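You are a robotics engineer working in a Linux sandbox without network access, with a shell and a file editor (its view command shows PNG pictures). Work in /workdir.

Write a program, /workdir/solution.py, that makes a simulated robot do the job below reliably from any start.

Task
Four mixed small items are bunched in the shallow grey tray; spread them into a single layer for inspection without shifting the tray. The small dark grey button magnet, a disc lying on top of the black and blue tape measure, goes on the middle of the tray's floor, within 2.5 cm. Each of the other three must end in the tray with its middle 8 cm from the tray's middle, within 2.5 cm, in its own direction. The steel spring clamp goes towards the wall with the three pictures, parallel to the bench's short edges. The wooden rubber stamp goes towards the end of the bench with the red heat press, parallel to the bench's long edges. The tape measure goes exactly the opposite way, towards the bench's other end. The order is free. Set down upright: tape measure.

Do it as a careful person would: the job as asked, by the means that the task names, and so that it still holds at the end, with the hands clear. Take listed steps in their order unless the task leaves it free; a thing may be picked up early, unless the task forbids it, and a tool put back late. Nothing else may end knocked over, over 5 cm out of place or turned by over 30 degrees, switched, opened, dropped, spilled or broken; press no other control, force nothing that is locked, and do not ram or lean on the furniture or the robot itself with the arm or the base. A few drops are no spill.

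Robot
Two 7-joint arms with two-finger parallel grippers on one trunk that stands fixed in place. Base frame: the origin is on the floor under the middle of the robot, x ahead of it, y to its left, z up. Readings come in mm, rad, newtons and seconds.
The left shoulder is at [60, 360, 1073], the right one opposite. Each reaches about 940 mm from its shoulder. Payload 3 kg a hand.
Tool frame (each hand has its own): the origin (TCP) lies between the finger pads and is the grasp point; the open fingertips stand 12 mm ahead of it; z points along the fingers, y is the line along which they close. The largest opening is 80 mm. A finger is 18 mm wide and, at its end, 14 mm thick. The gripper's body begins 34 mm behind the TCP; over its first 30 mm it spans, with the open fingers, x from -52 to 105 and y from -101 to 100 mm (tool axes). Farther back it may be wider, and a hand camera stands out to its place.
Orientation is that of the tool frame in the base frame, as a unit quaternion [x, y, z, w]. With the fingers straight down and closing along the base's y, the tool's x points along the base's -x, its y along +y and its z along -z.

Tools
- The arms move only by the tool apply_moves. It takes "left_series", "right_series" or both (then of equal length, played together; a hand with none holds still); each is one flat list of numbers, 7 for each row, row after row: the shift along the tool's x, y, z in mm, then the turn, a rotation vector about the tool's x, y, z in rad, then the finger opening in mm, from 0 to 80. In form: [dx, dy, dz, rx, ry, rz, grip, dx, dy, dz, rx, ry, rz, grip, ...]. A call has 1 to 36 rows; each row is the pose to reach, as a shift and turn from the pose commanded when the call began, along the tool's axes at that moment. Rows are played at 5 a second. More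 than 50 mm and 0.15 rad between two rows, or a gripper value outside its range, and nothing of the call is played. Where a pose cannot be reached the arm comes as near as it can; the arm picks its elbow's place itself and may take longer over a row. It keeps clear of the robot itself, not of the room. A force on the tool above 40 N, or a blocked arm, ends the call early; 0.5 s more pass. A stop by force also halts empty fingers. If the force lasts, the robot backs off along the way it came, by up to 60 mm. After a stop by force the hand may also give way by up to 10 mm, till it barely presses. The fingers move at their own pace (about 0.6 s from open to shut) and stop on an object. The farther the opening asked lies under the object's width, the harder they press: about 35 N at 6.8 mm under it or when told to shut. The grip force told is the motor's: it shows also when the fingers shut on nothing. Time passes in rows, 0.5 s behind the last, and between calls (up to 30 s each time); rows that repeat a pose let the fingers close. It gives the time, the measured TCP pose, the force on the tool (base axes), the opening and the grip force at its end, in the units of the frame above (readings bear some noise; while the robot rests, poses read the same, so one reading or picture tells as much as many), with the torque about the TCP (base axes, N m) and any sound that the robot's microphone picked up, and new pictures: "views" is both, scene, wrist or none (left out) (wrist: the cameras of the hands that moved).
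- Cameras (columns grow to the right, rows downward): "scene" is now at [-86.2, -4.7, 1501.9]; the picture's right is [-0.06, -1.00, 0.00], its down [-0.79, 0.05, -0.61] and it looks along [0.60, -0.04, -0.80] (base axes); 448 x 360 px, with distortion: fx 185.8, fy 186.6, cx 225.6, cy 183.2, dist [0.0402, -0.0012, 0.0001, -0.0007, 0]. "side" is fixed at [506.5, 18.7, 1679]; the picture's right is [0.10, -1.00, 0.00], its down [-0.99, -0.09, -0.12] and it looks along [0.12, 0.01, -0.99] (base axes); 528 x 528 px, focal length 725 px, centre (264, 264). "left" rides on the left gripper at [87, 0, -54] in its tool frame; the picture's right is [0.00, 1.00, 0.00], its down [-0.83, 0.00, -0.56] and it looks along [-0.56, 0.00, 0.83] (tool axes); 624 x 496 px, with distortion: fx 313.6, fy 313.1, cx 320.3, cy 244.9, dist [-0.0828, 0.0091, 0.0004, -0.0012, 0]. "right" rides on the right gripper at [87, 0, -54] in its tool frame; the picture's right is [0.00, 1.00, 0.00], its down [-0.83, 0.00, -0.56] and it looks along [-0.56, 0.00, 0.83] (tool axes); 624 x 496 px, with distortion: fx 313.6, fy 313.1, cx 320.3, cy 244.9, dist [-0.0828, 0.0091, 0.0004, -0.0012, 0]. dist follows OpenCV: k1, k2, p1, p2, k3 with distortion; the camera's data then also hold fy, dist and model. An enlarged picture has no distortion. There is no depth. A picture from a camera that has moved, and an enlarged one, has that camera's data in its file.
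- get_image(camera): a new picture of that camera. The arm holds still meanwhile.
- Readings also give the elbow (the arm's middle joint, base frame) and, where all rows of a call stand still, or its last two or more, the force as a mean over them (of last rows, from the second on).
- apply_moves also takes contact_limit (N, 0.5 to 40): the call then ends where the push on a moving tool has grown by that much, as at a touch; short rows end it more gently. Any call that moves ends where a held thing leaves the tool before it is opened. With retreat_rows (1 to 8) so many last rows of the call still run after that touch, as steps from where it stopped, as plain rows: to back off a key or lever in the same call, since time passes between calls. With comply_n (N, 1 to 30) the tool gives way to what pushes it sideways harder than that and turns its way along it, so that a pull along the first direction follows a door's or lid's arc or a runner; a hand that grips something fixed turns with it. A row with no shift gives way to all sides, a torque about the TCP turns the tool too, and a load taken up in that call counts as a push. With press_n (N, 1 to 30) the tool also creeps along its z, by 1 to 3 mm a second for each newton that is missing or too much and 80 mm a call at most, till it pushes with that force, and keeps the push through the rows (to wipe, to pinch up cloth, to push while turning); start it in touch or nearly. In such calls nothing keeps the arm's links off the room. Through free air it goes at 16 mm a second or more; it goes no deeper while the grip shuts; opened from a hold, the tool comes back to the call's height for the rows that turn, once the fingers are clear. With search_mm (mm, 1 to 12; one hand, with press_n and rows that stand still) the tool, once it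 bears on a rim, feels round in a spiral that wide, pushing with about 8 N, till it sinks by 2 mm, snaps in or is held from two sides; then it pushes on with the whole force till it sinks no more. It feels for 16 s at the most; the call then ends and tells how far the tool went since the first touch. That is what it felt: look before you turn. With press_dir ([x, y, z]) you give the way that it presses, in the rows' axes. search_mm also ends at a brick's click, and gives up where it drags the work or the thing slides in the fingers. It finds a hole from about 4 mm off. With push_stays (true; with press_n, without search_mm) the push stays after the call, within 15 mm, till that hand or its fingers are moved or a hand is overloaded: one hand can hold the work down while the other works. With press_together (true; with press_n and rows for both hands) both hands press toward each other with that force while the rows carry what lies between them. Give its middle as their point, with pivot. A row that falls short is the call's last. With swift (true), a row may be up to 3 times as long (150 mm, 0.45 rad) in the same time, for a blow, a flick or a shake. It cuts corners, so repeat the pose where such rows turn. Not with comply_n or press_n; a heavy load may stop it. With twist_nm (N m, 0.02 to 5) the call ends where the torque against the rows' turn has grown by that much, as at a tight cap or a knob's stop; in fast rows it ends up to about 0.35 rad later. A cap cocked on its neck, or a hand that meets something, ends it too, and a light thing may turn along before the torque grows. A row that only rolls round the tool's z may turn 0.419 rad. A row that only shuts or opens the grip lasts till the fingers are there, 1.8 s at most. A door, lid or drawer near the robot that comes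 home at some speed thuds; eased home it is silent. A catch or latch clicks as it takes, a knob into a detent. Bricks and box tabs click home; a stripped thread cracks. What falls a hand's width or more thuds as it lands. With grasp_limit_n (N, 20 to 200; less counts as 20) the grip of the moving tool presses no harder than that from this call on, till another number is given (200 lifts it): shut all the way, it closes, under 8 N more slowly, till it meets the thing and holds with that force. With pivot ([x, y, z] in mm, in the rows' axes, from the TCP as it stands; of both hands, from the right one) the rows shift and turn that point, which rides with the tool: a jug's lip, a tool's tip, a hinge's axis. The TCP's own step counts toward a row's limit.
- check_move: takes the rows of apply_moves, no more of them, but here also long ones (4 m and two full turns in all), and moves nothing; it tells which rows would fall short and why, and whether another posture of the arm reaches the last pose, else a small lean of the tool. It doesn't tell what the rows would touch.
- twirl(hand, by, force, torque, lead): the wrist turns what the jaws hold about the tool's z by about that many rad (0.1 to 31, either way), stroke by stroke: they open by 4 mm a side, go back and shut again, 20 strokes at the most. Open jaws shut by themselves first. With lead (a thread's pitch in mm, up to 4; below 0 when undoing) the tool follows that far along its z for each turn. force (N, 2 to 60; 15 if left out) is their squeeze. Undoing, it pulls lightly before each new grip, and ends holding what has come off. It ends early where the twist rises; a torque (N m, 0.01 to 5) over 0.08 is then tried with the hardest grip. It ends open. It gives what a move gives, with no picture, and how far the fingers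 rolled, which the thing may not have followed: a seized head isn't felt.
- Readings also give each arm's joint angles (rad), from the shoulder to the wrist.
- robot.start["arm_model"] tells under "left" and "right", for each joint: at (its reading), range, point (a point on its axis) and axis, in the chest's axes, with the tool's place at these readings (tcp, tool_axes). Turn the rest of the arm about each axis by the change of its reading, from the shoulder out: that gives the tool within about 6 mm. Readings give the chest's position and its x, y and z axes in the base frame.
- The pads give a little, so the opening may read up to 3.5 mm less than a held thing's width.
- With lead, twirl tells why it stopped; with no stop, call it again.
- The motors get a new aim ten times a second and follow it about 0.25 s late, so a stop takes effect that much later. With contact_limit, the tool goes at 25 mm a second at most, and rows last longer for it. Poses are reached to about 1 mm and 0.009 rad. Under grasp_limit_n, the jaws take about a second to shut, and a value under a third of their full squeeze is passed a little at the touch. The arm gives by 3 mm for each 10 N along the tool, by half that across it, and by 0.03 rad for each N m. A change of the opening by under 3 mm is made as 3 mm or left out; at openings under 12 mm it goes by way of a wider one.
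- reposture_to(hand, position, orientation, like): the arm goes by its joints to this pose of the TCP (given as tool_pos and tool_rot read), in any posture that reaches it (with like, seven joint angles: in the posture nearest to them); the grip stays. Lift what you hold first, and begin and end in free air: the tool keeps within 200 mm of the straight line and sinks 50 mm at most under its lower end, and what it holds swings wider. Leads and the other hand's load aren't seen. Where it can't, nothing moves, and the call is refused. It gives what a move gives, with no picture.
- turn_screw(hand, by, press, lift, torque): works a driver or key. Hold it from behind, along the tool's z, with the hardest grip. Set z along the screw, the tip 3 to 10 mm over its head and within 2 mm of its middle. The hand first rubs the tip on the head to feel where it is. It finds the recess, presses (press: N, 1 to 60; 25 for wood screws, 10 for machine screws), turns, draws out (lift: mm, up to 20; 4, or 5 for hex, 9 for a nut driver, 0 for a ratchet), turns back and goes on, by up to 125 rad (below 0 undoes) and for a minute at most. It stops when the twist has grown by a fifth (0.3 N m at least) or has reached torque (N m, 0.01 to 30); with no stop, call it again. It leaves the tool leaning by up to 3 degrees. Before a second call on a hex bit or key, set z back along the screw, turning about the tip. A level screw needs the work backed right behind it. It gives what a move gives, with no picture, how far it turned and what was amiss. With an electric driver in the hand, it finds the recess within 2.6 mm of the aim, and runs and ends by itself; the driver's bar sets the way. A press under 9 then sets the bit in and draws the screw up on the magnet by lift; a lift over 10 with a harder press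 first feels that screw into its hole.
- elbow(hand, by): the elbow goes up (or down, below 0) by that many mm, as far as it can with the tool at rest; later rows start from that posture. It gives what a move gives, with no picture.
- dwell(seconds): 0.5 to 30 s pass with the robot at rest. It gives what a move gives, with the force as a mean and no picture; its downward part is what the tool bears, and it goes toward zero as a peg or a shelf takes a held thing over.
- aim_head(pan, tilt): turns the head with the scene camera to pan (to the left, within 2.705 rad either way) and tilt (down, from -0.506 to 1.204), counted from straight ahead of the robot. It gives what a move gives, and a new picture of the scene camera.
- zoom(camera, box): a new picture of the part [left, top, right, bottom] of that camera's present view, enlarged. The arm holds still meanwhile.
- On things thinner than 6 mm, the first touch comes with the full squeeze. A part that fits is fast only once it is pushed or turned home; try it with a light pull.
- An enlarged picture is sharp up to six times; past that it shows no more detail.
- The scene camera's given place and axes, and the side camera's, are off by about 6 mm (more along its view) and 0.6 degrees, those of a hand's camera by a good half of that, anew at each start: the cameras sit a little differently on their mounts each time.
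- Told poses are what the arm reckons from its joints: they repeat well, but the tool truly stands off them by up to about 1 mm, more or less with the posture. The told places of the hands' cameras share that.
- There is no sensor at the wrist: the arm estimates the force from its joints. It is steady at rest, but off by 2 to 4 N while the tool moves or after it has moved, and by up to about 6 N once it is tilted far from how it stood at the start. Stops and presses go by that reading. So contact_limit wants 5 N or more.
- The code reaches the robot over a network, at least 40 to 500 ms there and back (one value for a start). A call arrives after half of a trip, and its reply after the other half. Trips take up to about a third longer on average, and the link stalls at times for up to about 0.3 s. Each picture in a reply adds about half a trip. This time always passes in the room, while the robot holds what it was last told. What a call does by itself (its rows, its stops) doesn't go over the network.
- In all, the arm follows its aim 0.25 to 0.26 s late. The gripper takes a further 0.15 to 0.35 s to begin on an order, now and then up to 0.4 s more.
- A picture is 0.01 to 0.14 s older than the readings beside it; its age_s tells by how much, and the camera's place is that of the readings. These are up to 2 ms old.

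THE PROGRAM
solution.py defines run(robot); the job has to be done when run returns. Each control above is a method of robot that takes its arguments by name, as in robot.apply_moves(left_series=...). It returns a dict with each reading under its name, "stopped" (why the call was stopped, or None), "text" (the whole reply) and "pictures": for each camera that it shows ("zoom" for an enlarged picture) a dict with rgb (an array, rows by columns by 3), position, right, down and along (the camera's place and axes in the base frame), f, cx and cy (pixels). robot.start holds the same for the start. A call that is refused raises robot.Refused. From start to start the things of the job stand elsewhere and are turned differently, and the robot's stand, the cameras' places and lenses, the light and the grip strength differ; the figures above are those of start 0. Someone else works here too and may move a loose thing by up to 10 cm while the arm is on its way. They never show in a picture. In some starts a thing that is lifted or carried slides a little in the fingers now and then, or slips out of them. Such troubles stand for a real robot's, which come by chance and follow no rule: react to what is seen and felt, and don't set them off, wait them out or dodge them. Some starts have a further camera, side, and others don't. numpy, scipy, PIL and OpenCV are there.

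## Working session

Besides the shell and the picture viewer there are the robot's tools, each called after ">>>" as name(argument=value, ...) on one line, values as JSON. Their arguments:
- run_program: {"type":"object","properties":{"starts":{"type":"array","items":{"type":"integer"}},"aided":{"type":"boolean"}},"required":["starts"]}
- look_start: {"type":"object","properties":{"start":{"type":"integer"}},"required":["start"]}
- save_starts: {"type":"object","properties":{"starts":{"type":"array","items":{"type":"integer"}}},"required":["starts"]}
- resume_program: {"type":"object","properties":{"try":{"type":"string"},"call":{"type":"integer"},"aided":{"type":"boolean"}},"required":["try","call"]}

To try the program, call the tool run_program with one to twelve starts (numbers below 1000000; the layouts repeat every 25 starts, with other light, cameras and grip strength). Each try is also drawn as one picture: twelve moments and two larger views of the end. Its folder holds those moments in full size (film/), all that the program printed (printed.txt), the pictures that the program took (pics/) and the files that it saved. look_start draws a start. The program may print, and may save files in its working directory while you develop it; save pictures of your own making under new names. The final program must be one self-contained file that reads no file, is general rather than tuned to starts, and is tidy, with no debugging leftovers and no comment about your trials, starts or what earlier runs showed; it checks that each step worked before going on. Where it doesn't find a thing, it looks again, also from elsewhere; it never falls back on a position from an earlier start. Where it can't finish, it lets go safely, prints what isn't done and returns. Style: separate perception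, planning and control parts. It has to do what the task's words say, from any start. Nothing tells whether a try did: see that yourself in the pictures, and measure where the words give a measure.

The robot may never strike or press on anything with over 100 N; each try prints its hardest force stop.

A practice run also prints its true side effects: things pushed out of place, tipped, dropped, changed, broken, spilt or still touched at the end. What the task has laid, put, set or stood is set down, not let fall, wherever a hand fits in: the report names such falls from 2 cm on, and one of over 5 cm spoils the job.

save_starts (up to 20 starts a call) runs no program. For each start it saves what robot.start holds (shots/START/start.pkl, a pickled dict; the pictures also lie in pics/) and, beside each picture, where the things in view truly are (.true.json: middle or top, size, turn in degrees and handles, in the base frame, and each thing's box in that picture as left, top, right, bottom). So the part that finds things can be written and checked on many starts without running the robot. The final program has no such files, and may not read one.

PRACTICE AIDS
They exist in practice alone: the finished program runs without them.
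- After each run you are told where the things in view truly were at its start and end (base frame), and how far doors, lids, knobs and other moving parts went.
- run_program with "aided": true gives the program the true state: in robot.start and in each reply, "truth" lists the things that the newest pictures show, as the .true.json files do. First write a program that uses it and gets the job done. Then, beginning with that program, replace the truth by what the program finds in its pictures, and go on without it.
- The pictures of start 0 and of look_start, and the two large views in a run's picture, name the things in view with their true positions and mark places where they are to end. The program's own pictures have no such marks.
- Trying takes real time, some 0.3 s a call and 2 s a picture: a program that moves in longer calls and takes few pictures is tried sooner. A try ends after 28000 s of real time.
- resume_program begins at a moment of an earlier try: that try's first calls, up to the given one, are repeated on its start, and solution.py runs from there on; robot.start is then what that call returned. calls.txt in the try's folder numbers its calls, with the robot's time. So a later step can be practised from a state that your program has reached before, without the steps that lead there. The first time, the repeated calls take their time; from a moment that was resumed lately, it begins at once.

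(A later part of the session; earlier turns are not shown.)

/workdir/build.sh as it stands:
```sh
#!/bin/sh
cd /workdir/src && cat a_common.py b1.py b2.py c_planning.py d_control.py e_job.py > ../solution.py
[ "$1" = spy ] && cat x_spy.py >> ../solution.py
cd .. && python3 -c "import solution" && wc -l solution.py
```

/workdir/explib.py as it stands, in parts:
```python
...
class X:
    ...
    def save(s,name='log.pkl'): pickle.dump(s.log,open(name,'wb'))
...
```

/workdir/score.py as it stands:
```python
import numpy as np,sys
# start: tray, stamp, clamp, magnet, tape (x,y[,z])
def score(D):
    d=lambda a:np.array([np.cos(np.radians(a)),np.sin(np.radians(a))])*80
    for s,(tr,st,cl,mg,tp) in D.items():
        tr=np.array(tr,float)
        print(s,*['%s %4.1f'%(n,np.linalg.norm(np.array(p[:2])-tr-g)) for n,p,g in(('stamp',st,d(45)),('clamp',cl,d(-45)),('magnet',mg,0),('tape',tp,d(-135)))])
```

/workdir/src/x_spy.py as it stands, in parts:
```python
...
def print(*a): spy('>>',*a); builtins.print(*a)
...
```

View /workdir/v/m711.png

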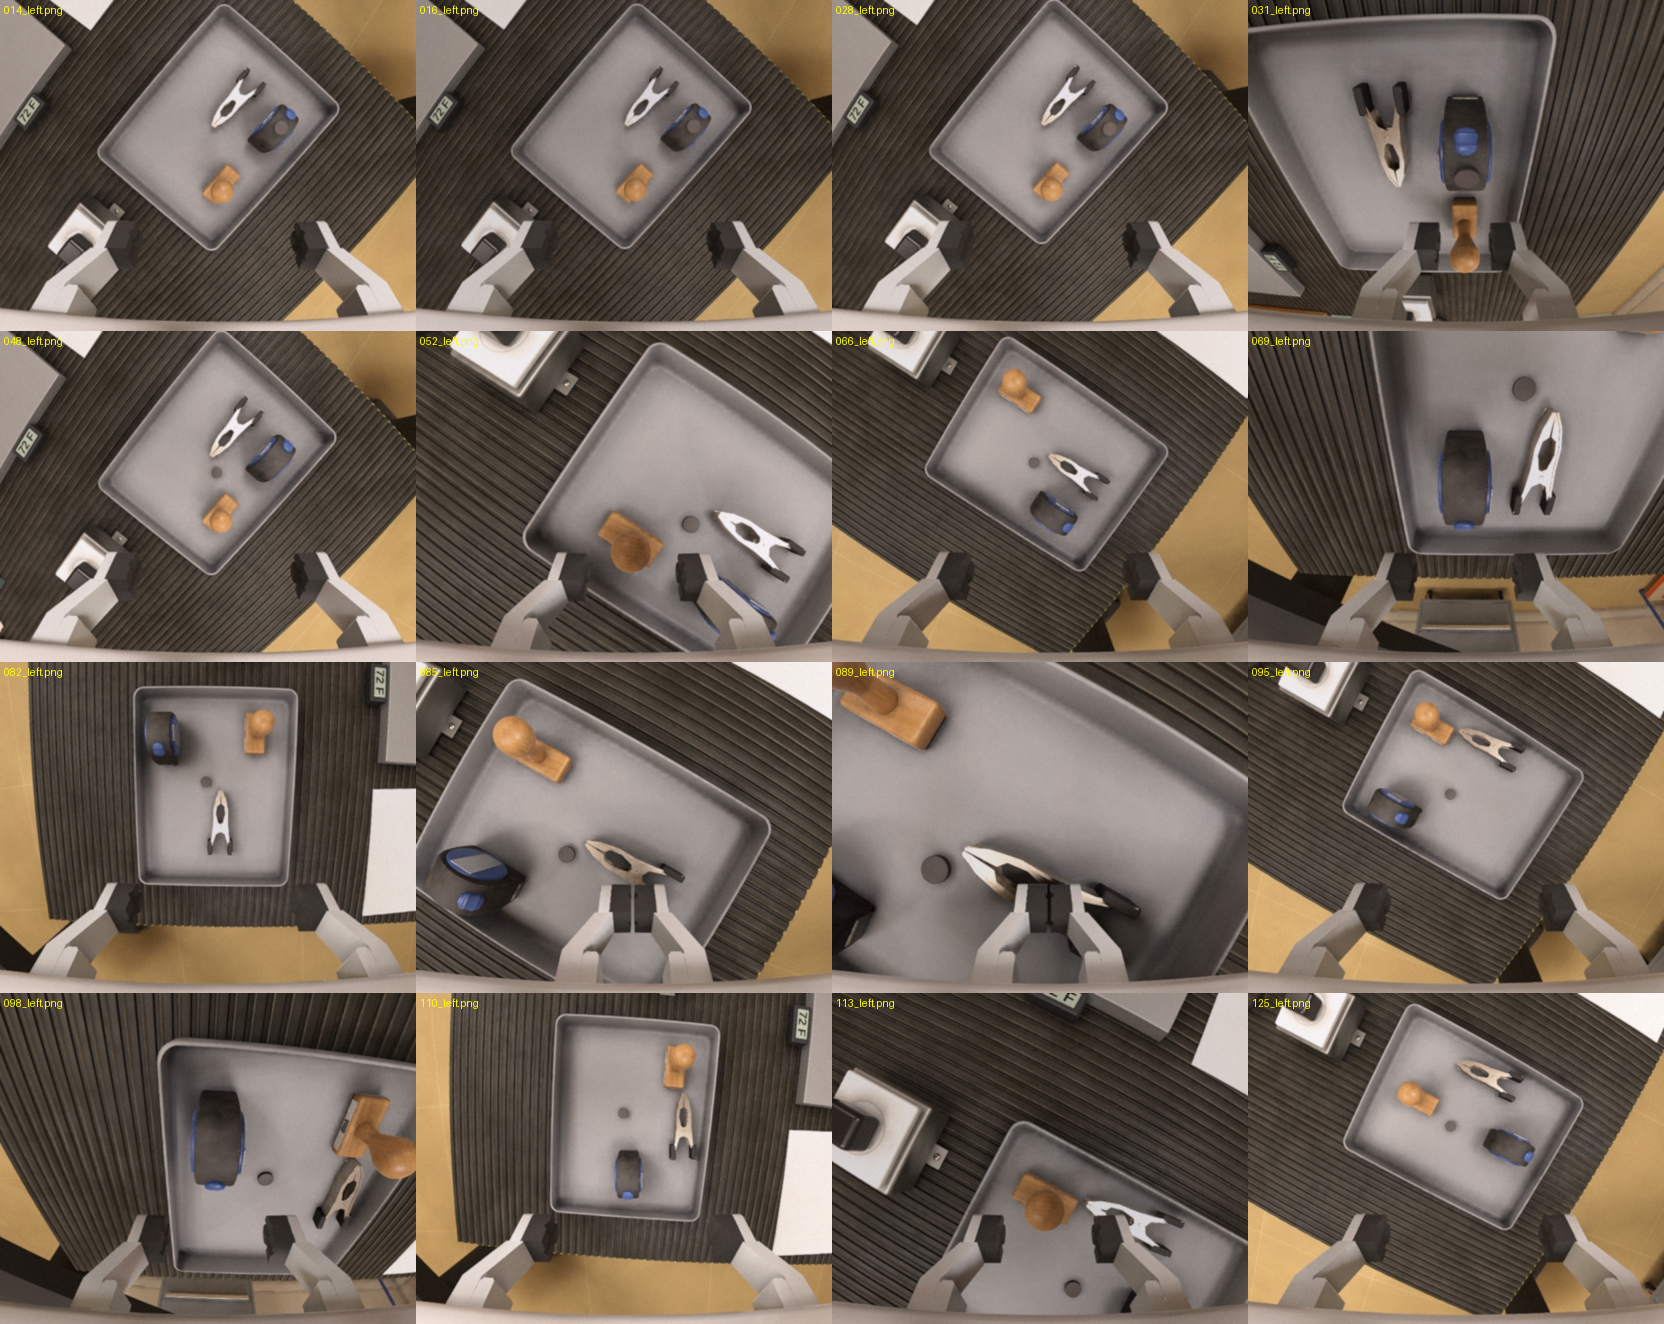

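>>> run_program(starts=[712,713,714,715,716,717,718,719,720,721,722,723])

```text
start 712: the program ran to its end; ended at 219 s after 109 calls; force stops 0; side effects: none; picture: runs/016_start712/film.png
truly, at the start (base frame, mm): rubber stamp middle [610.0, -13.0, 803.0], turned -135.0 degrees; tray for finished work top [610.0, -97.0, 764.0], turned -135.0 degrees; steel spring clamp middle [574.0, -132.0, 773.0], turned -135.0 degrees; button magnet middle [529.0, -92.0, 833.0], turned -137.0 degrees; tape measure middle [528.0, -94.0, 797.0], turned -135.0 degrees; tray for finished work middle [610.0, -97.0, 777.0], turned -135.0 degrees; clamp arm middle [589.0, -148.0, 773.0], turned to 0.0 degrees (shut -32.0, open 0.0); press plug middle [965.0, 96.0, 814.0], turned 135.0 degrees
truly, at the end (base frame, mm): rubber stamp middle [666.0, -42.0, 803.0], turned -135.0 degrees; tray for finished work top [610.0, -97.0, 764.0], turned -135.0 degrees; steel spring clamp middle [661.0, -149.0, 773.0], turned -136.0 degrees; button magnet middle [610.0, -96.0, 766.0], turned -137.0 degrees; tape measure middle [551.0, -156.0, 797.0], turned -133.0 degrees
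truly, parts that move: clamp arm turns from -32 (shut) to 0 (open) degrees: 0 at the start, 0 to 0 on the way, 0 at the end
tape measure: it touched something too soon, and was taken back; looking again
tape measure: it touched something too soon, and was taken back; looking again
All four items lie at their places.

start 713: the program ran to its end; ended at 154 s after 74 calls; force stops 0; side effects: none; picture: runs/016_start713/film.png
truly, at the start (base frame, mm): rubber stamp middle [805.0, 29.0, 803.0], turned -135.0 degrees; tray for finished work top [805.0, -56.0, 764.0], turned -135.0 degrees; steel spring clamp middle [770.0, -91.0, 773.0], turned -135.0 degrees; button magnet middle [724.0, -50.0, 833.0], turned -137.0 degrees; tape measure middle [724.0, -52.0, 797.0], turned -135.0 degrees; clamp arm middle [785.0, -106.0, 773.0], turned to 0.0 degrees (shut -32.0, open 0.0); tray for finished work middle [805.0, -56.0, 777.0], turned -135.0 degrees; sunset transfer middle [923.0, -322.0, 760.0], its own corners [[945.0, -182.0, 760.0], [786.0, -359.0, 760.0], [900.0, -462.0, 760.0], [1060.0, -285.0, 760.0]], 100% lying open
truly, at the end (base frame, mm): rubber stamp middle [860.0, 0.0, 803.0], turned -135.0 degrees; tray for finished work top [805.0, -56.0, 764.0], turned -135.0 degrees; steel spring clamp middle [853.0, -110.0, 773.0], turned -134.0 degrees; button magnet middle [802.0, -57.0, 766.0], turned -153.0 degrees; tape measure middle [748.0, -115.0, 797.0], turned -135.0 degrees
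truly, parts that move: clamp arm turns from -32 (shut) to 0 (open) degrees: 0 at the start, 0 to 0 on the way, 0 at the end
All four items lie at their places.

start 714: the program ran to its end; ended at 154 s after 73 calls; force stops 0; side effects: none; picture: runs/016_start714/film.png
truly, at the start (base frame, mm): rubber stamp middle [770.0, 78.0, 804.0], turned -135.0 degrees; tray for finished work top [770.0, -8.0, 765.0], turned -135.0 degrees; steel spring clamp middle [734.0, -43.0, 774.0], turned -135.0 degrees; button magnet middle [689.0, -1.0, 834.0], turned -137.0 degrees; tape measure middle [688.0, -4.0, 798.0], turned -135.0 degrees; tray for finished work middle [770.0, -8.0, 779.0], turned -135.0 degrees; clamp arm middle [750.0, -58.0, 774.0], turned to 0.0 degrees (shut -32.0, open 0.0); press plug middle [1001.0, 60.0, 814.0], turned 135.0 degrees
truly, at the end (base frame, mm): rubber stamp middle [827.0, 49.0, 805.0], turned -135.0 degrees; tray for finished work top [770.0, -8.0, 765.0], turned -135.0 degrees; steel spring clamp middle [821.0, -60.0, 774.0], turned -135.0 degrees; button magnet middle [771.0, -10.0, 767.0], turned -154.0 degrees; tape measure middle [713.0, -65.0, 798.0], turned -135.0 degrees
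truly, parts that move: clamp arm turns from -32 (shut) to 0 (open) degrees: 0 at the start, 0 to 0 on the way, 0 at the end
All four items lie at their places.

start 715: the program ran to its end; ended at 166 s after 73 calls; force stops 0; side effects: none; picture: runs/016_start715/film.png
truly, at the start (base frame, mm): rubber stamp middle [787.0, -23.0, 803.0], turned -135.0 degrees; tray for finished work top [787.0, -108.0, 764.0], turned -135.0 degrees; steel spring clamp middle [751.0, -143.0, 773.0], turned -135.0 degrees; button magnet middle [706.0, -102.0, 833.0], turned -137.0 degrees; tape measure middle [705.0, -104.0, 797.0], turned -135.0 degrees; clamp arm middle [767.0, -158.0, 773.0], turned to 0.0 degrees (shut -32.0, open 0.0); tray for finished work middle [787.0, -108.0, 777.0], turned -135.0 degrees; sunset transfer middle [887.0, -357.0, 760.0], its own corners [[910.0, -217.0, 760.0], [751.0, -394.0, 760.0], [865.0, -497.0, 760.0], [1024.0, -320.0, 760.0]], 100% lying open; press plug middle [930.0, 131.0, 814.0], turned 135.0 degrees
truly, at the end (base frame, mm): rubber stamp middle [843.0, -52.0, 803.0], turned -135.0 degrees; tray for finished work top [787.0, -108.0, 764.0], turned -135.0 degrees; steel spring clamp middle [839.0, -160.0, 773.0], turned -135.0 degrees; button magnet middle [785.0, -109.0, 766.0], turned -153.0 degrees; tape measure middle [730.0, -165.0, 797.0], turned -135.0 degrees
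truly, parts that move: clamp arm turns from -32 (shut) to 0 (open) degrees: 0 at the start, 0 to 0 on the way, 0 at the end; dial turns from 0 (shut) to 355 (open) degrees: 0 at the start, 0 to 0 on the way, 0 at the end
All four items lie at their places.

start 716: the program ran to its end; ended at 176 s after 74 calls; force stops 0; side effects: none; picture: runs/016_start716/film.png
truly, at the start (base frame, mm): rubber stamp middle [661.0, 173.0, 803.0], turned -135.0 degrees; tray for finished work top [661.0, 89.0, 764.0], turned -135.0 degrees; steel spring clamp middle [625.0, 54.0, 773.0], turned -135.0 degrees; button magnet middle [580.0, 94.0, 833.0], turned -137.0 degrees; tape measure middle [580.0, 92.0, 797.0], turned -135.0 degrees; clamp arm middle [641.0, 38.0, 773.0], turned to 0.0 degrees (shut -32.0, open 0.0); tray for finished work middle [661.0, 89.0, 777.0], turned -135.0 degrees; sunset transfer middle [923.0, -322.0, 760.0], its own corners [[945.0, -182.0, 760.0], [786.0, -358.0, 760.0], [900.0, -462.0, 760.0], [1060.0, -285.0, 760.0]], 100% lying open
truly, at the end (base frame, mm): rubber stamp middle [720.0, 143.0, 803.0], turned -135.0 degrees; tray for finished work top [661.0, 88.0, 764.0], turned -135.0 degrees; steel spring clamp middle [710.0, 37.0, 773.0], turned -136.0 degrees; button magnet middle [661.0, 90.0, 766.0], turned -138.0 degrees; tape measure middle [604.0, 30.0, 797.0], turned -135.0 degrees
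truly, parts that move: clamp arm turns from -32 (shut) to 0 (open) degrees: 0 at the start, 0 to 0 on the way, 0 at the end
All four items lie at their places.

start 717: the program ran to its end; ended at 161 s after 74 calls; force stops 0; side effects: none; picture: runs/016_start717/film.png
truly, at the start (base frame, mm): rubber stamp middle [711.0, 194.0, 803.0], turned -135.0 degrees; tray for finished work top [711.0, 109.0, 764.0], turned -135.0 degrees; steel spring clamp middle [676.0, 74.0, 773.0], turned -135.0 degrees; button magnet middle [630.0, 115.0, 833.0], turned -137.0 degrees; tape measure middle [630.0, 113.0, 797.0], turned -135.0 degrees; clamp arm middle [691.0, 59.0, 773.0], turned to 0.0 degrees (shut -32.0, open 0.0); tray for finished work middle [711.0, 109.0, 777.0], turned -135.0 degrees
truly, at the end (base frame, mm): rubber stamp middle [769.0, 166.0, 803.0], turned -134.0 degrees; tray for finished work top [711.0, 109.0, 764.0], turned -135.0 degrees; steel spring clamp middle [760.0, 57.0, 773.0], turned -133.0 degrees; button magnet middle [712.0, 110.0, 766.0], turned -137.0 degrees; tape measure middle [655.0, 51.0, 797.0], turned -135.0 degrees
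truly, parts that move: clamp arm turns from -32 (shut) to 0 (open) degrees: 0 at the start, 0 to 0 on the way, 0 at the end
All four items lie at their places.

start 718: the program ran to its end; ended at 155 s after 74 calls; force stops 0; side effects: none; picture: runs/016_start718/film.png
truly, at the start (base frame, mm): rubber stamp middle [698.0, 76.0, 803.0], turned -135.0 degrees; tray for finished work top [698.0, -9.0, 764.0], turned -135.0 degrees; steel spring clamp middle [662.0, -44.0, 773.0], turned -135.0 degrees; button magnet middle [617.0, -3.0, 833.0], turned -137.0 degrees; tape measure middle [616.0, -5.0, 797.0], turned -135.0 degrees; clamp arm middle [677.0, -59.0, 773.0], turned to 0.0 degrees (shut -32.0, open 0.0); tray for finished work middle [698.0, -9.0, 777.0], turned -135.0 degrees
truly, at the end (base frame, mm): rubber stamp middle [755.0, 47.0, 803.0], turned -135.0 degrees; tray for finished work top [698.0, -9.0, 764.0], turned -135.0 degrees; steel spring clamp middle [750.0, -62.0, 773.0], turned -135.0 degrees; button magnet middle [699.0, -8.0, 766.0], turned -137.0 degrees; tape measure middle [640.0, -67.0, 797.0], turned -135.0 degrees
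truly, parts that move: clamp arm turns from -32 (shut) to 0 (open) degrees: 0 at the start, 0 to 0 on the way, 0 at the end
All four items lie at their places.

start 719: the program ran to its end; ended at 169 s after 73 calls; force stops 0; side effects: none; picture: runs/016_start719/film.png
truly, at the start (base frame, mm): rubber stamp middle [638.0, 125.0, 803.0], turned -135.0 degrees; tray for finished work top [639.0, 40.0, 764.0], turned -135.0 degrees; steel spring clamp middle [603.0, 5.0, 773.0], turned -135.0 degrees; button magnet middle [558.0, 46.0, 833.0], turned -137.0 degrees; tape measure middle [557.0, 44.0, 797.0], turned -135.0 degrees; clamp arm middle [618.0, -10.0, 773.0], turned to 0.0 degrees (shut -32.0, open 0.0); tray for finished work middle [639.0, 40.0, 777.0], turned -135.0 degrees
truly, at the end (base frame, mm): rubber stamp middle [694.0, 95.0, 803.0], turned -135.0 degrees; tray for finished work top [639.0, 40.0, 764.0], turned -135.0 degrees; steel spring clamp middle [691.0, -11.0, 773.0], turned -135.0 degrees; button magnet middle [640.0, 42.0, 766.0], turned -138.0 degrees; tape measure middle [584.0, -16.0, 797.0], turned -134.0 degrees
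truly, parts that move: clamp arm turns from -32 (shut) to 0 (open) degrees: 0 at the start, 0 to 0 on the way, 0 at the end
All four items lie at their places.

start 720: the program ran to its end; ended at 194 s after 87 calls; force stops 0; side effects: none; picture: runs/016_start720/film.png
truly, at the start (base frame, mm): rubber stamp middle [777.0, 155.0, 804.0], turned -135.0 degrees; tray for finished work top [777.0, 70.0, 765.0], turned -135.0 degrees; steel spring clamp middle [741.0, 35.0, 774.0], turned -135.0 degrees; button magnet middle [696.0, 77.0, 834.0], turned -139.0 degrees; tape measure middle [695.0, 74.0, 798.0], turned -135.0 degrees; clamp arm middle [757.0, 20.0, 774.0], turned to 0.0 degrees (shut -32.0, open 0.0); tray for finished work middle [777.0, 70.0, 779.0], turned -135.0 degrees
truly, at the end (base frame, mm): rubber stamp middle [834.0, 128.0, 805.0], turned -135.0 degrees; tray for finished work top [777.0, 70.0, 765.0], turned -135.0 degrees; steel spring clamp middle [832.0, 19.0, 774.0], turned -135.0 degrees; button magnet middle [786.0, 80.0, 768.0], turned -140.0 degrees; tape measure middle [719.0, 14.0, 798.0], turned 165.0 degrees
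truly, parts that move: clamp arm turns from -32 (shut) to 0 (open) degrees: 0 at the start, 0 to 0 on the way, 0 at the end
All four items lie at their places.

start 721: the program ran to its end; ended at 252 s after 109 calls; force stops 0; side effects: none; picture: runs/016_start721/film.png
truly, at the start (base frame, mm): rubber stamp middle [743.0, 91.0, 803.0], turned -135.0 degrees; tray for finished work top [743.0, 6.0, 764.0], turned -135.0 degrees; steel spring clamp middle [707.0, -29.0, 773.0], turned -135.0 degrees; button magnet middle [662.0, 12.0, 833.0], turned -137.0 degrees; tape measure middle [662.0, 10.0, 797.0], turned -135.0 degrees; tray for finished work middle [743.0, 6.0, 777.0], turned -135.0 degrees; clamp arm middle [723.0, -44.0, 773.0], turned to 0.0 degrees (shut -32.0, open 0.0)
truly, at the end (base frame, mm): rubber stamp middle [799.0, 64.0, 803.0], turned -135.0 degrees; tray for finished work top [743.0, 6.0, 764.0], turned -135.0 degrees; steel spring clamp middle [791.0, -42.0, 773.0], turned -175.0 degrees; button magnet middle [741.0, 6.0, 766.0], turned -153.0 degrees; tape measure middle [684.0, -51.0, 797.0], turned -135.0 degrees
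truly, parts that move: clamp arm turns from -32 (shut) to 0 (open) degrees: 0 at the start, 0 to 0 on the way, 0 at the end
spring clamp: the hand met something on its way down, or missed it; looking again
tape measure: it touched something too soon, and was taken back; looking again
All four items lie at their places.

start 722: the program ran to its end; ended at 164 s after 73 calls; force stops 0; side effects: none; picture: runs/016_start722/film.png
truly, at the start (base frame, mm): rubber stamp middle [751.0, 13.0, 803.0], turned -135.0 degrees; tray for finished work top [751.0, -72.0, 764.0], turned -135.0 degrees; steel spring clamp middle [715.0, -107.0, 773.0], turned -135.0 degrees; button magnet middle [670.0, -66.0, 833.0], turned -137.0 degrees; tape measure middle [669.0, -68.0, 797.0], turned -135.0 degrees; clamp arm middle [731.0, -122.0, 773.0], turned to 0.0 degrees (shut -32.0, open 0.0); tray for finished work middle [751.0, -72.0, 777.0], turned -135.0 degrees; sunset transfer middle [887.0, -357.0, 760.0], its own corners [[910.0, -217.0, 760.0], [751.0, -394.0, 760.0], [865.0, -497.0, 760.0], [1024.0, -320.0, 760.0]], 100% lying open
truly, at the end (base frame, mm): rubber stamp middle [808.0, -15.0, 803.0], turned -135.0 degrees; tray for finished work top [751.0, -72.0, 764.0], turned -135.0 degrees; steel spring clamp middle [802.0, -123.0, 773.0], turned -134.0 degrees; button magnet middle [752.0, -71.0, 766.0], turned -137.0 degrees; tape measure middle [693.0, -129.0, 797.0], turned -134.0 degrees
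truly, parts that move: clamp arm turns from -32 (shut) to 0 (open) degrees: 0 at the start, 0 to 0 on the way, 0 at the end
All four items lie at their places.

start 723: the program ran to its end; ended at 181 s after 76 calls; force stops 0; side effects: none; picture: runs/016_start723/film.png
truly, at the start (base frame, mm): rubber stamp middle [798.0, 37.0, 803.0], turned -135.0 degrees; tray for finished work top [798.0, -48.0, 764.0], turned -135.0 degrees; steel spring clamp middle [762.0, -83.0, 773.0], turned -135.0 degrees; button magnet middle [717.0, -42.0, 833.0], turned -137.0 degrees; tape measure middle [716.0, -44.0, 797.0], turned -135.0 degrees; clamp arm middle [777.0, -98.0, 773.0], turned to 0.0 degrees (shut -32.0, open 0.0); tray for finished work middle [798.0, -48.0, 777.0], turned -135.0 degrees; press plug middle [1001.0, 131.0, 814.0], turned 135.0 degrees
truly, at the end (base frame, mm): rubber stamp middle [855.0, 9.0, 803.0], turned -135.0 degrees; tray for finished work top [798.0, -48.0, 764.0], turned -135.0 degrees; steel spring clamp middle [840.0, -95.0, 773.0], turned -118.0 degrees; button magnet middle [797.0, -49.0, 766.0], turned -152.0 degrees; tape measure middle [740.0, -106.0, 797.0], turned -134.0 degrees
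truly, parts that move: clamp arm turns from -32 (shut) to 0 (open) degrees: 0 at the start, 0 to 0 on the way, 0 at the end
All four items lie at their places.
```

```bash
cd /workdir && python3 - <<'E'
from score import score
score({712:((610,-97),(666,-42),(661,-149),(610,-96),(551,-156)),
713:((805,-56),(860,0),(853,-110),(802,-57),(748,-115)),
714:((770,-8),(827,49),(821,-60),(771,-10),(713,-65)),
715:((787,-108),(843,-52),(839,-160),(785,-109),(730,-165)),
716:((661,88),(720,143),(710,37),(661,90),(604,30)),
717:((711,109),(769,166),(760,57),(712,110),(655,51)),
718:((698,-9),(755,47),(750,-62),(699,-8),(640,-67)),
719:((639,40),(694,95),(691,-11),(640,42),(584,-16)),
720:((777,70),(834,128),(832,19),(786,80),(719,14)),
721:((743,6),(799,64),(791,-42),(741,6),(684,-51)),
722:((751,-72),(808,-15),(802,-123),(752,-71),(693,-129)),
723:((798,-48),(855,9),(840,-95),(797,-49),(740,-106))})
from PIL import Image, ImageDraw
import glob
def sheet(run,out,skip=4):
    fs=[f for f in sorted(glob.glob('runs/%s/pics/*.png'%run)) if not f.split('/')[-1].startswith('000') and 'scene' not in f][skip:]
    W,H=416,331
    im=Image.new('RGB',(W*4,H*((len(fs)+3)//4)))
    for i,f in enumerate(fs):
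        a=Image.open(f).convert('RGB').resize((W,H))
        ImageDraw.Draw(a).text((4,4),f.split('/')[-1],fill=(255,255,0))
        im.paste(a,((i%4)*W,(i//4)*H))
    im.save(out); print(len(fs))
sheet('016_start712','v/m712.png')
# last survey picture of every try
fs=[]
for d in sorted(glob.glob('runs/01[56]_start*')):
    f=[f for f in sorted(glob.glob(d+'/pics/*.png'))][-1]; fs.append((d,f))
W,H=277,220
im=Image.new('RGB',(W*6,H*4))
for i,(d,f) in enumerate(fs):
    a=Image.open(f).convert('RGB').crop((110,0,514,321)).resize((W,H))
    ImageDraw.Draw(a).text((4,4),d[-3:],fill=(255,255,0))
    im.paste(a,((i%6)*W,(i//6)*H))
im.save('v/ends.png')
E
cmp solution.py runs/016_start712/solution.py && echo same
```

```text
712 stamp  1.7 clamp  7.2 magnet  1.0 tape  3.4
713 stamp  1.7 clamp  8.9 magnet  3.2 tape  2.5
714 stamp  0.6 clamp  7.2 magnet  2.2 tape  0.6
715 stamp  0.8 clamp  6.5 magnet  2.2 tape  0.6
716 stamp  2.9 clamp  9.4 magnet  2.0 tape  1.5
717 stamp  1.5 clamp  8.8 magnet  1.4 tape  1.5
718 stamp  0.7 clamp  5.8 magnet  1.4 tape  2.0
719 stamp  2.2 clamp  7.2 magnet  2.2 tape  1.7
720 stamp  1.5 clamp  5.8 magnet 13.5 tape  1.5
721 stamp  1.5 clamp 12.1 magnet  2.0 tape  2.5
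722 stamp  0.6 clamp  7.9 magnet  1.4 tape  1.5
723 stamp  0.6 clamp 17.4 magnet  1.4 tape  2.0
14
same
```

View /workdir/v/ends.png

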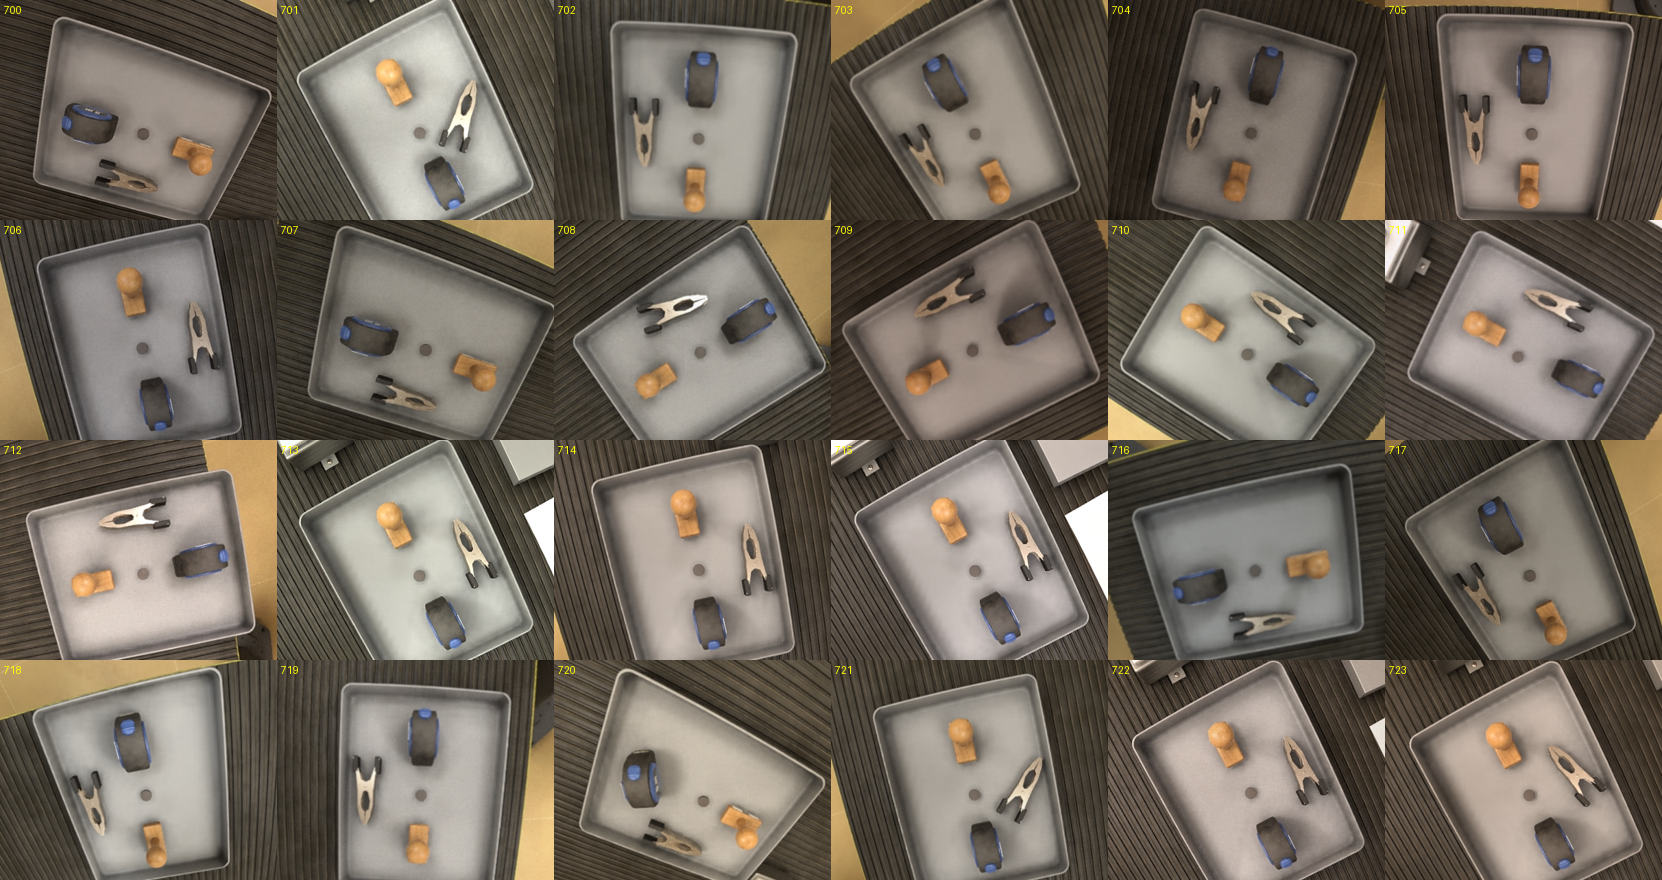

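View /workdir/v/m712.png

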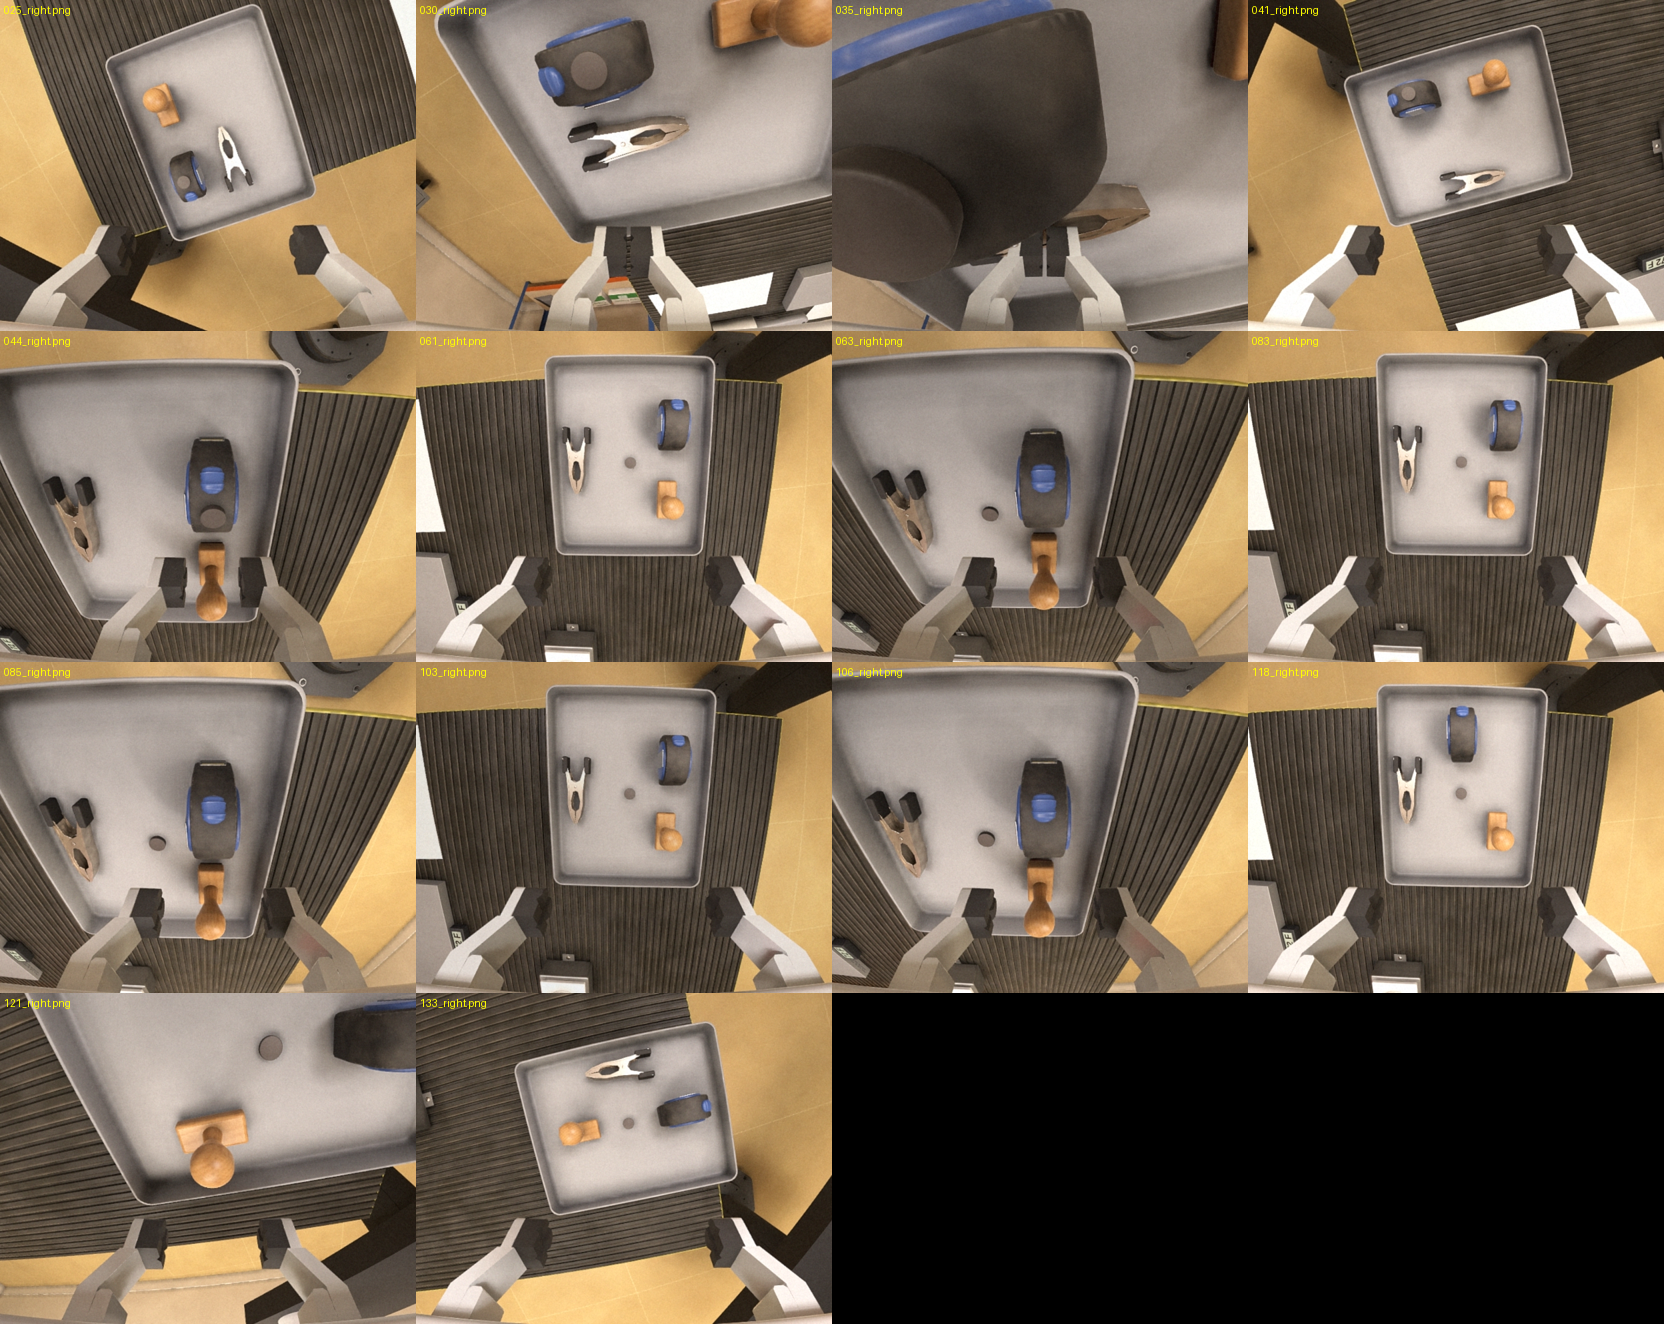

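```bash
cd /workdir && cp solution.py final_backup.py && ./build.sh spy
```

```text
1430 solution.py
```

>>> run_program(starts=[712,721,704,701,708,723], aided=true)

```text
start 712: the program ran to its end; ended at 156 s after 75 calls; force stops 0; side effects: none; picture: runs/017_start712/film.png
truly, at the start (base frame, mm): rubber stamp middle [610.0, -13.0, 803.0], turned -135.0 degrees; tray for finished work top [610.0, -97.0, 764.0], turned -135.0 degrees; steel spring clamp middle [574.0, -132.0, 773.0], turned -135.0 degrees; button magnet middle [529.0, -92.0, 833.0], turned -137.0 degrees; tape measure middle [528.0, -94.0, 797.0], turned -135.0 degrees; tray for finished work middle [610.0, -97.0, 777.0], turned -135.0 degrees; clamp arm middle [589.0, -148.0, 773.0], turned to 0.0 degrees (shut -32.0, open 0.0); press plug middle [965.0, 96.0, 814.0], turned 135.0 degrees
truly, at the end (base frame, mm): rubber stamp middle [666.0, -42.0, 803.0], turned -136.0 degrees; tray for finished work top [610.0, -97.0, 764.0], turned -135.0 degrees; steel spring clamp middle [661.0, -149.0, 773.0], turned -135.0 degrees; button magnet middle [610.0, -96.0, 766.0], turned -138.0 degrees; tape measure middle [552.0, -156.0, 797.0], turned -135.0 degrees
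truly, parts that move: clamp arm turns from -32 (shut) to 0 (open) degrees: 0 at the start, 0 to 0 on the way, 0 at the end
All four items lie at their places.

start 721: the program ran to its end; ended at 195 s after 80 calls; force stops 0; side effects: none; picture: runs/017_start721/film.png
truly, at the start (base frame, mm): rubber stamp middle [743.0, 91.0, 803.0], turned -135.0 degrees; tray for finished work top [743.0, 6.0, 764.0], turned -135.0 degrees; steel spring clamp middle [707.0, -29.0, 773.0], turned -135.0 degrees; button magnet middle [662.0, 12.0, 833.0], turned -137.0 degrees; tape measure middle [662.0, 10.0, 797.0], turned -135.0 degrees; tray for finished work middle [743.0, 6.0, 777.0], turned -135.0 degrees; clamp arm middle [723.0, -44.0, 773.0], turned to 0.0 degrees (shut -32.0, open 0.0)
truly, at the end (base frame, mm): rubber stamp middle [799.0, 63.0, 803.0], turned -135.0 degrees; tray for finished work top [743.0, 6.0, 764.0], turned -135.0 degrees; steel spring clamp middle [788.0, -48.0, 773.0], turned -135.0 degrees; button magnet middle [739.0, 5.0, 766.0], turned -153.0 degrees; tape measure middle [684.0, -52.0, 797.0], turned -136.0 degrees
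truly, parts that move: clamp arm turns from -32 (shut) to 0 (open) degrees: 0 at the start, 0 to 0 on the way, 0 at the end
All four items lie at their places.

start 704: the program ran to its end; ended at 151 s after 73 calls; force stops 0; side effects: none; picture: runs/017_start704/film.png
truly, at the start (base frame, mm): rubber stamp middle [687.0, 148.0, 803.0], turned -135.0 degrees; tray for finished work top [687.0, 63.0, 764.0], turned -135.0 degrees; steel spring clamp middle [651.0, 28.0, 773.0], turned -135.0 degrees; button magnet middle [606.0, 69.0, 833.0], turned -137.0 degrees; tape measure middle [605.0, 67.0, 797.0], turned -135.0 degrees; clamp arm middle [666.0, 13.0, 773.0], turned to 0.0 degrees (shut -32.0, open 0.0); tray for finished work middle [687.0, 63.0, 777.0], turned -135.0 degrees
truly, at the end (base frame, mm): rubber stamp middle [742.0, 119.0, 803.0], turned -135.0 degrees; tray for finished work top [687.0, 63.0, 764.0], turned -135.0 degrees; steel spring clamp middle [732.0, 12.0, 773.0], turned -134.0 degrees; button magnet middle [687.0, 65.0, 766.0], turned -138.0 degrees; tape measure middle [629.0, 6.0, 797.0], turned -135.0 degrees
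truly, parts that move: clamp arm turns from -32 (shut) to 0 (open) degrees: 0 at the start, 0 to 0 on the way, 0 at the end
All four items lie at their places.

start 701: the program ran to its end; ended at 155 s after 73 calls; force stops 0; side effects: none; picture: runs/017_start701/film.png
truly, at the start (base frame, mm): rubber stamp middle [785.0, 49.0, 803.0], turned -135.0 degrees; tray for finished work top [785.0, -35.0, 764.0], turned -135.0 degrees; steel spring clamp middle [749.0, -70.0, 773.0], turned -135.0 degrees; button magnet middle [704.0, -30.0, 833.0], turned -137.0 degrees; tape measure middle [703.0, -32.0, 797.0], turned -135.0 degrees; clamp arm middle [764.0, -86.0, 773.0], turned to 0.0 degrees (shut -32.0, open 0.0); tray for finished work middle [785.0, -35.0, 777.0], turned -135.0 degrees; press plug middle [1001.0, 131.0, 814.0], turned 135.0 degrees
truly, at the end (base frame, mm): rubber stamp middle [843.0, 20.0, 803.0], turned -135.0 degrees; tray for finished work top [785.0, -35.0, 764.0], turned -135.0 degrees; steel spring clamp middle [833.0, -88.0, 773.0], turned -135.0 degrees; button magnet middle [784.0, -37.0, 766.0], turned -152.0 degrees; tape measure middle [726.0, -94.0, 797.0], turned -134.0 degrees
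truly, parts that move: clamp arm turns from -32 (shut) to 0 (open) degrees: 0 at the start, 0 to 0 on the way, 0 at the end
All four items lie at their places.

start 708: the program ran to its end; ended at 196 s after 92 calls; force stops 0; side effects: none; picture: runs/017_start708/film.png
truly, at the start (base frame, mm): rubber stamp middle [674.0, 52.0, 803.0], turned -135.0 degrees; tray for finished work top [674.0, -33.0, 764.0], turned -135.0 degrees; steel spring clamp middle [638.0, -68.0, 773.0], turned -135.0 degrees; button magnet middle [593.0, -27.0, 833.0], turned -137.0 degrees; tape measure middle [592.0, -29.0, 797.0], turned -135.0 degrees; tray for finished work middle [674.0, -33.0, 777.0], turned -135.0 degrees; clamp arm middle [653.0, -83.0, 773.0], turned to 0.0 degrees (shut -32.0, open 0.0); press plug middle [1001.0, 131.0, 814.0], turned 135.0 degrees
truly, at the end (base frame, mm): rubber stamp middle [731.0, 23.0, 803.0], turned -135.0 degrees; tray for finished work top [674.0, -33.0, 764.0], turned -135.0 degrees; steel spring clamp middle [718.0, -90.0, 773.0], turned -134.0 degrees; button magnet middle [675.0, -33.0, 766.0], turned -137.0 degrees; tape measure middle [617.0, -91.0, 797.0], turned -135.0 degrees
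truly, parts that move: clamp arm turns from -32 (shut) to 0 (open) degrees: 0 at the start, 0 to 0 on the way, 0 at the end
tape measure: it touched something too soon, and was taken back; looking again
All four items lie at their places.

start 723: the program ran to its end; ended at 163 s after 73 calls; force stops 0; side effects: none; picture: runs/017_start723/film.png
truly, at the start (base frame, mm): rubber stamp middle [798.0, 37.0, 803.0], turned -135.0 degrees; tray for finished work top [798.0, -48.0, 764.0], turned -135.0 degrees; steel spring clamp middle [762.0, -83.0, 773.0], turned -135.0 degrees; button magnet middle [717.0, -42.0, 833.0], turned -137.0 degrees; tape measure middle [716.0, -44.0, 797.0], turned -135.0 degrees; clamp arm middle [777.0, -98.0, 773.0], turned to 0.0 degrees (shut -32.0, open 0.0); tray for finished work middle [798.0, -48.0, 777.0], turned -135.0 degrees; press plug middle [1001.0, 131.0, 814.0], turned 135.0 degrees
truly, at the end (base frame, mm): rubber stamp middle [855.0, 9.0, 803.0], turned -135.0 degrees; tray for finished work top [798.0, -48.0, 764.0], turned -135.0 degrees; steel spring clamp middle [848.0, -102.0, 773.0], turned -134.0 degrees; button magnet middle [796.0, -51.0, 766.0], turned -152.0 degrees; tape measure middle [740.0, -107.0, 797.0], turned -134.0 degrees
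truly, parts that move: clamp arm turns from -32 (shut) to 0 (open) degrees: 0 at the start, 0 to 0 on the way, 0 at the end
All four items lie at their places.
```

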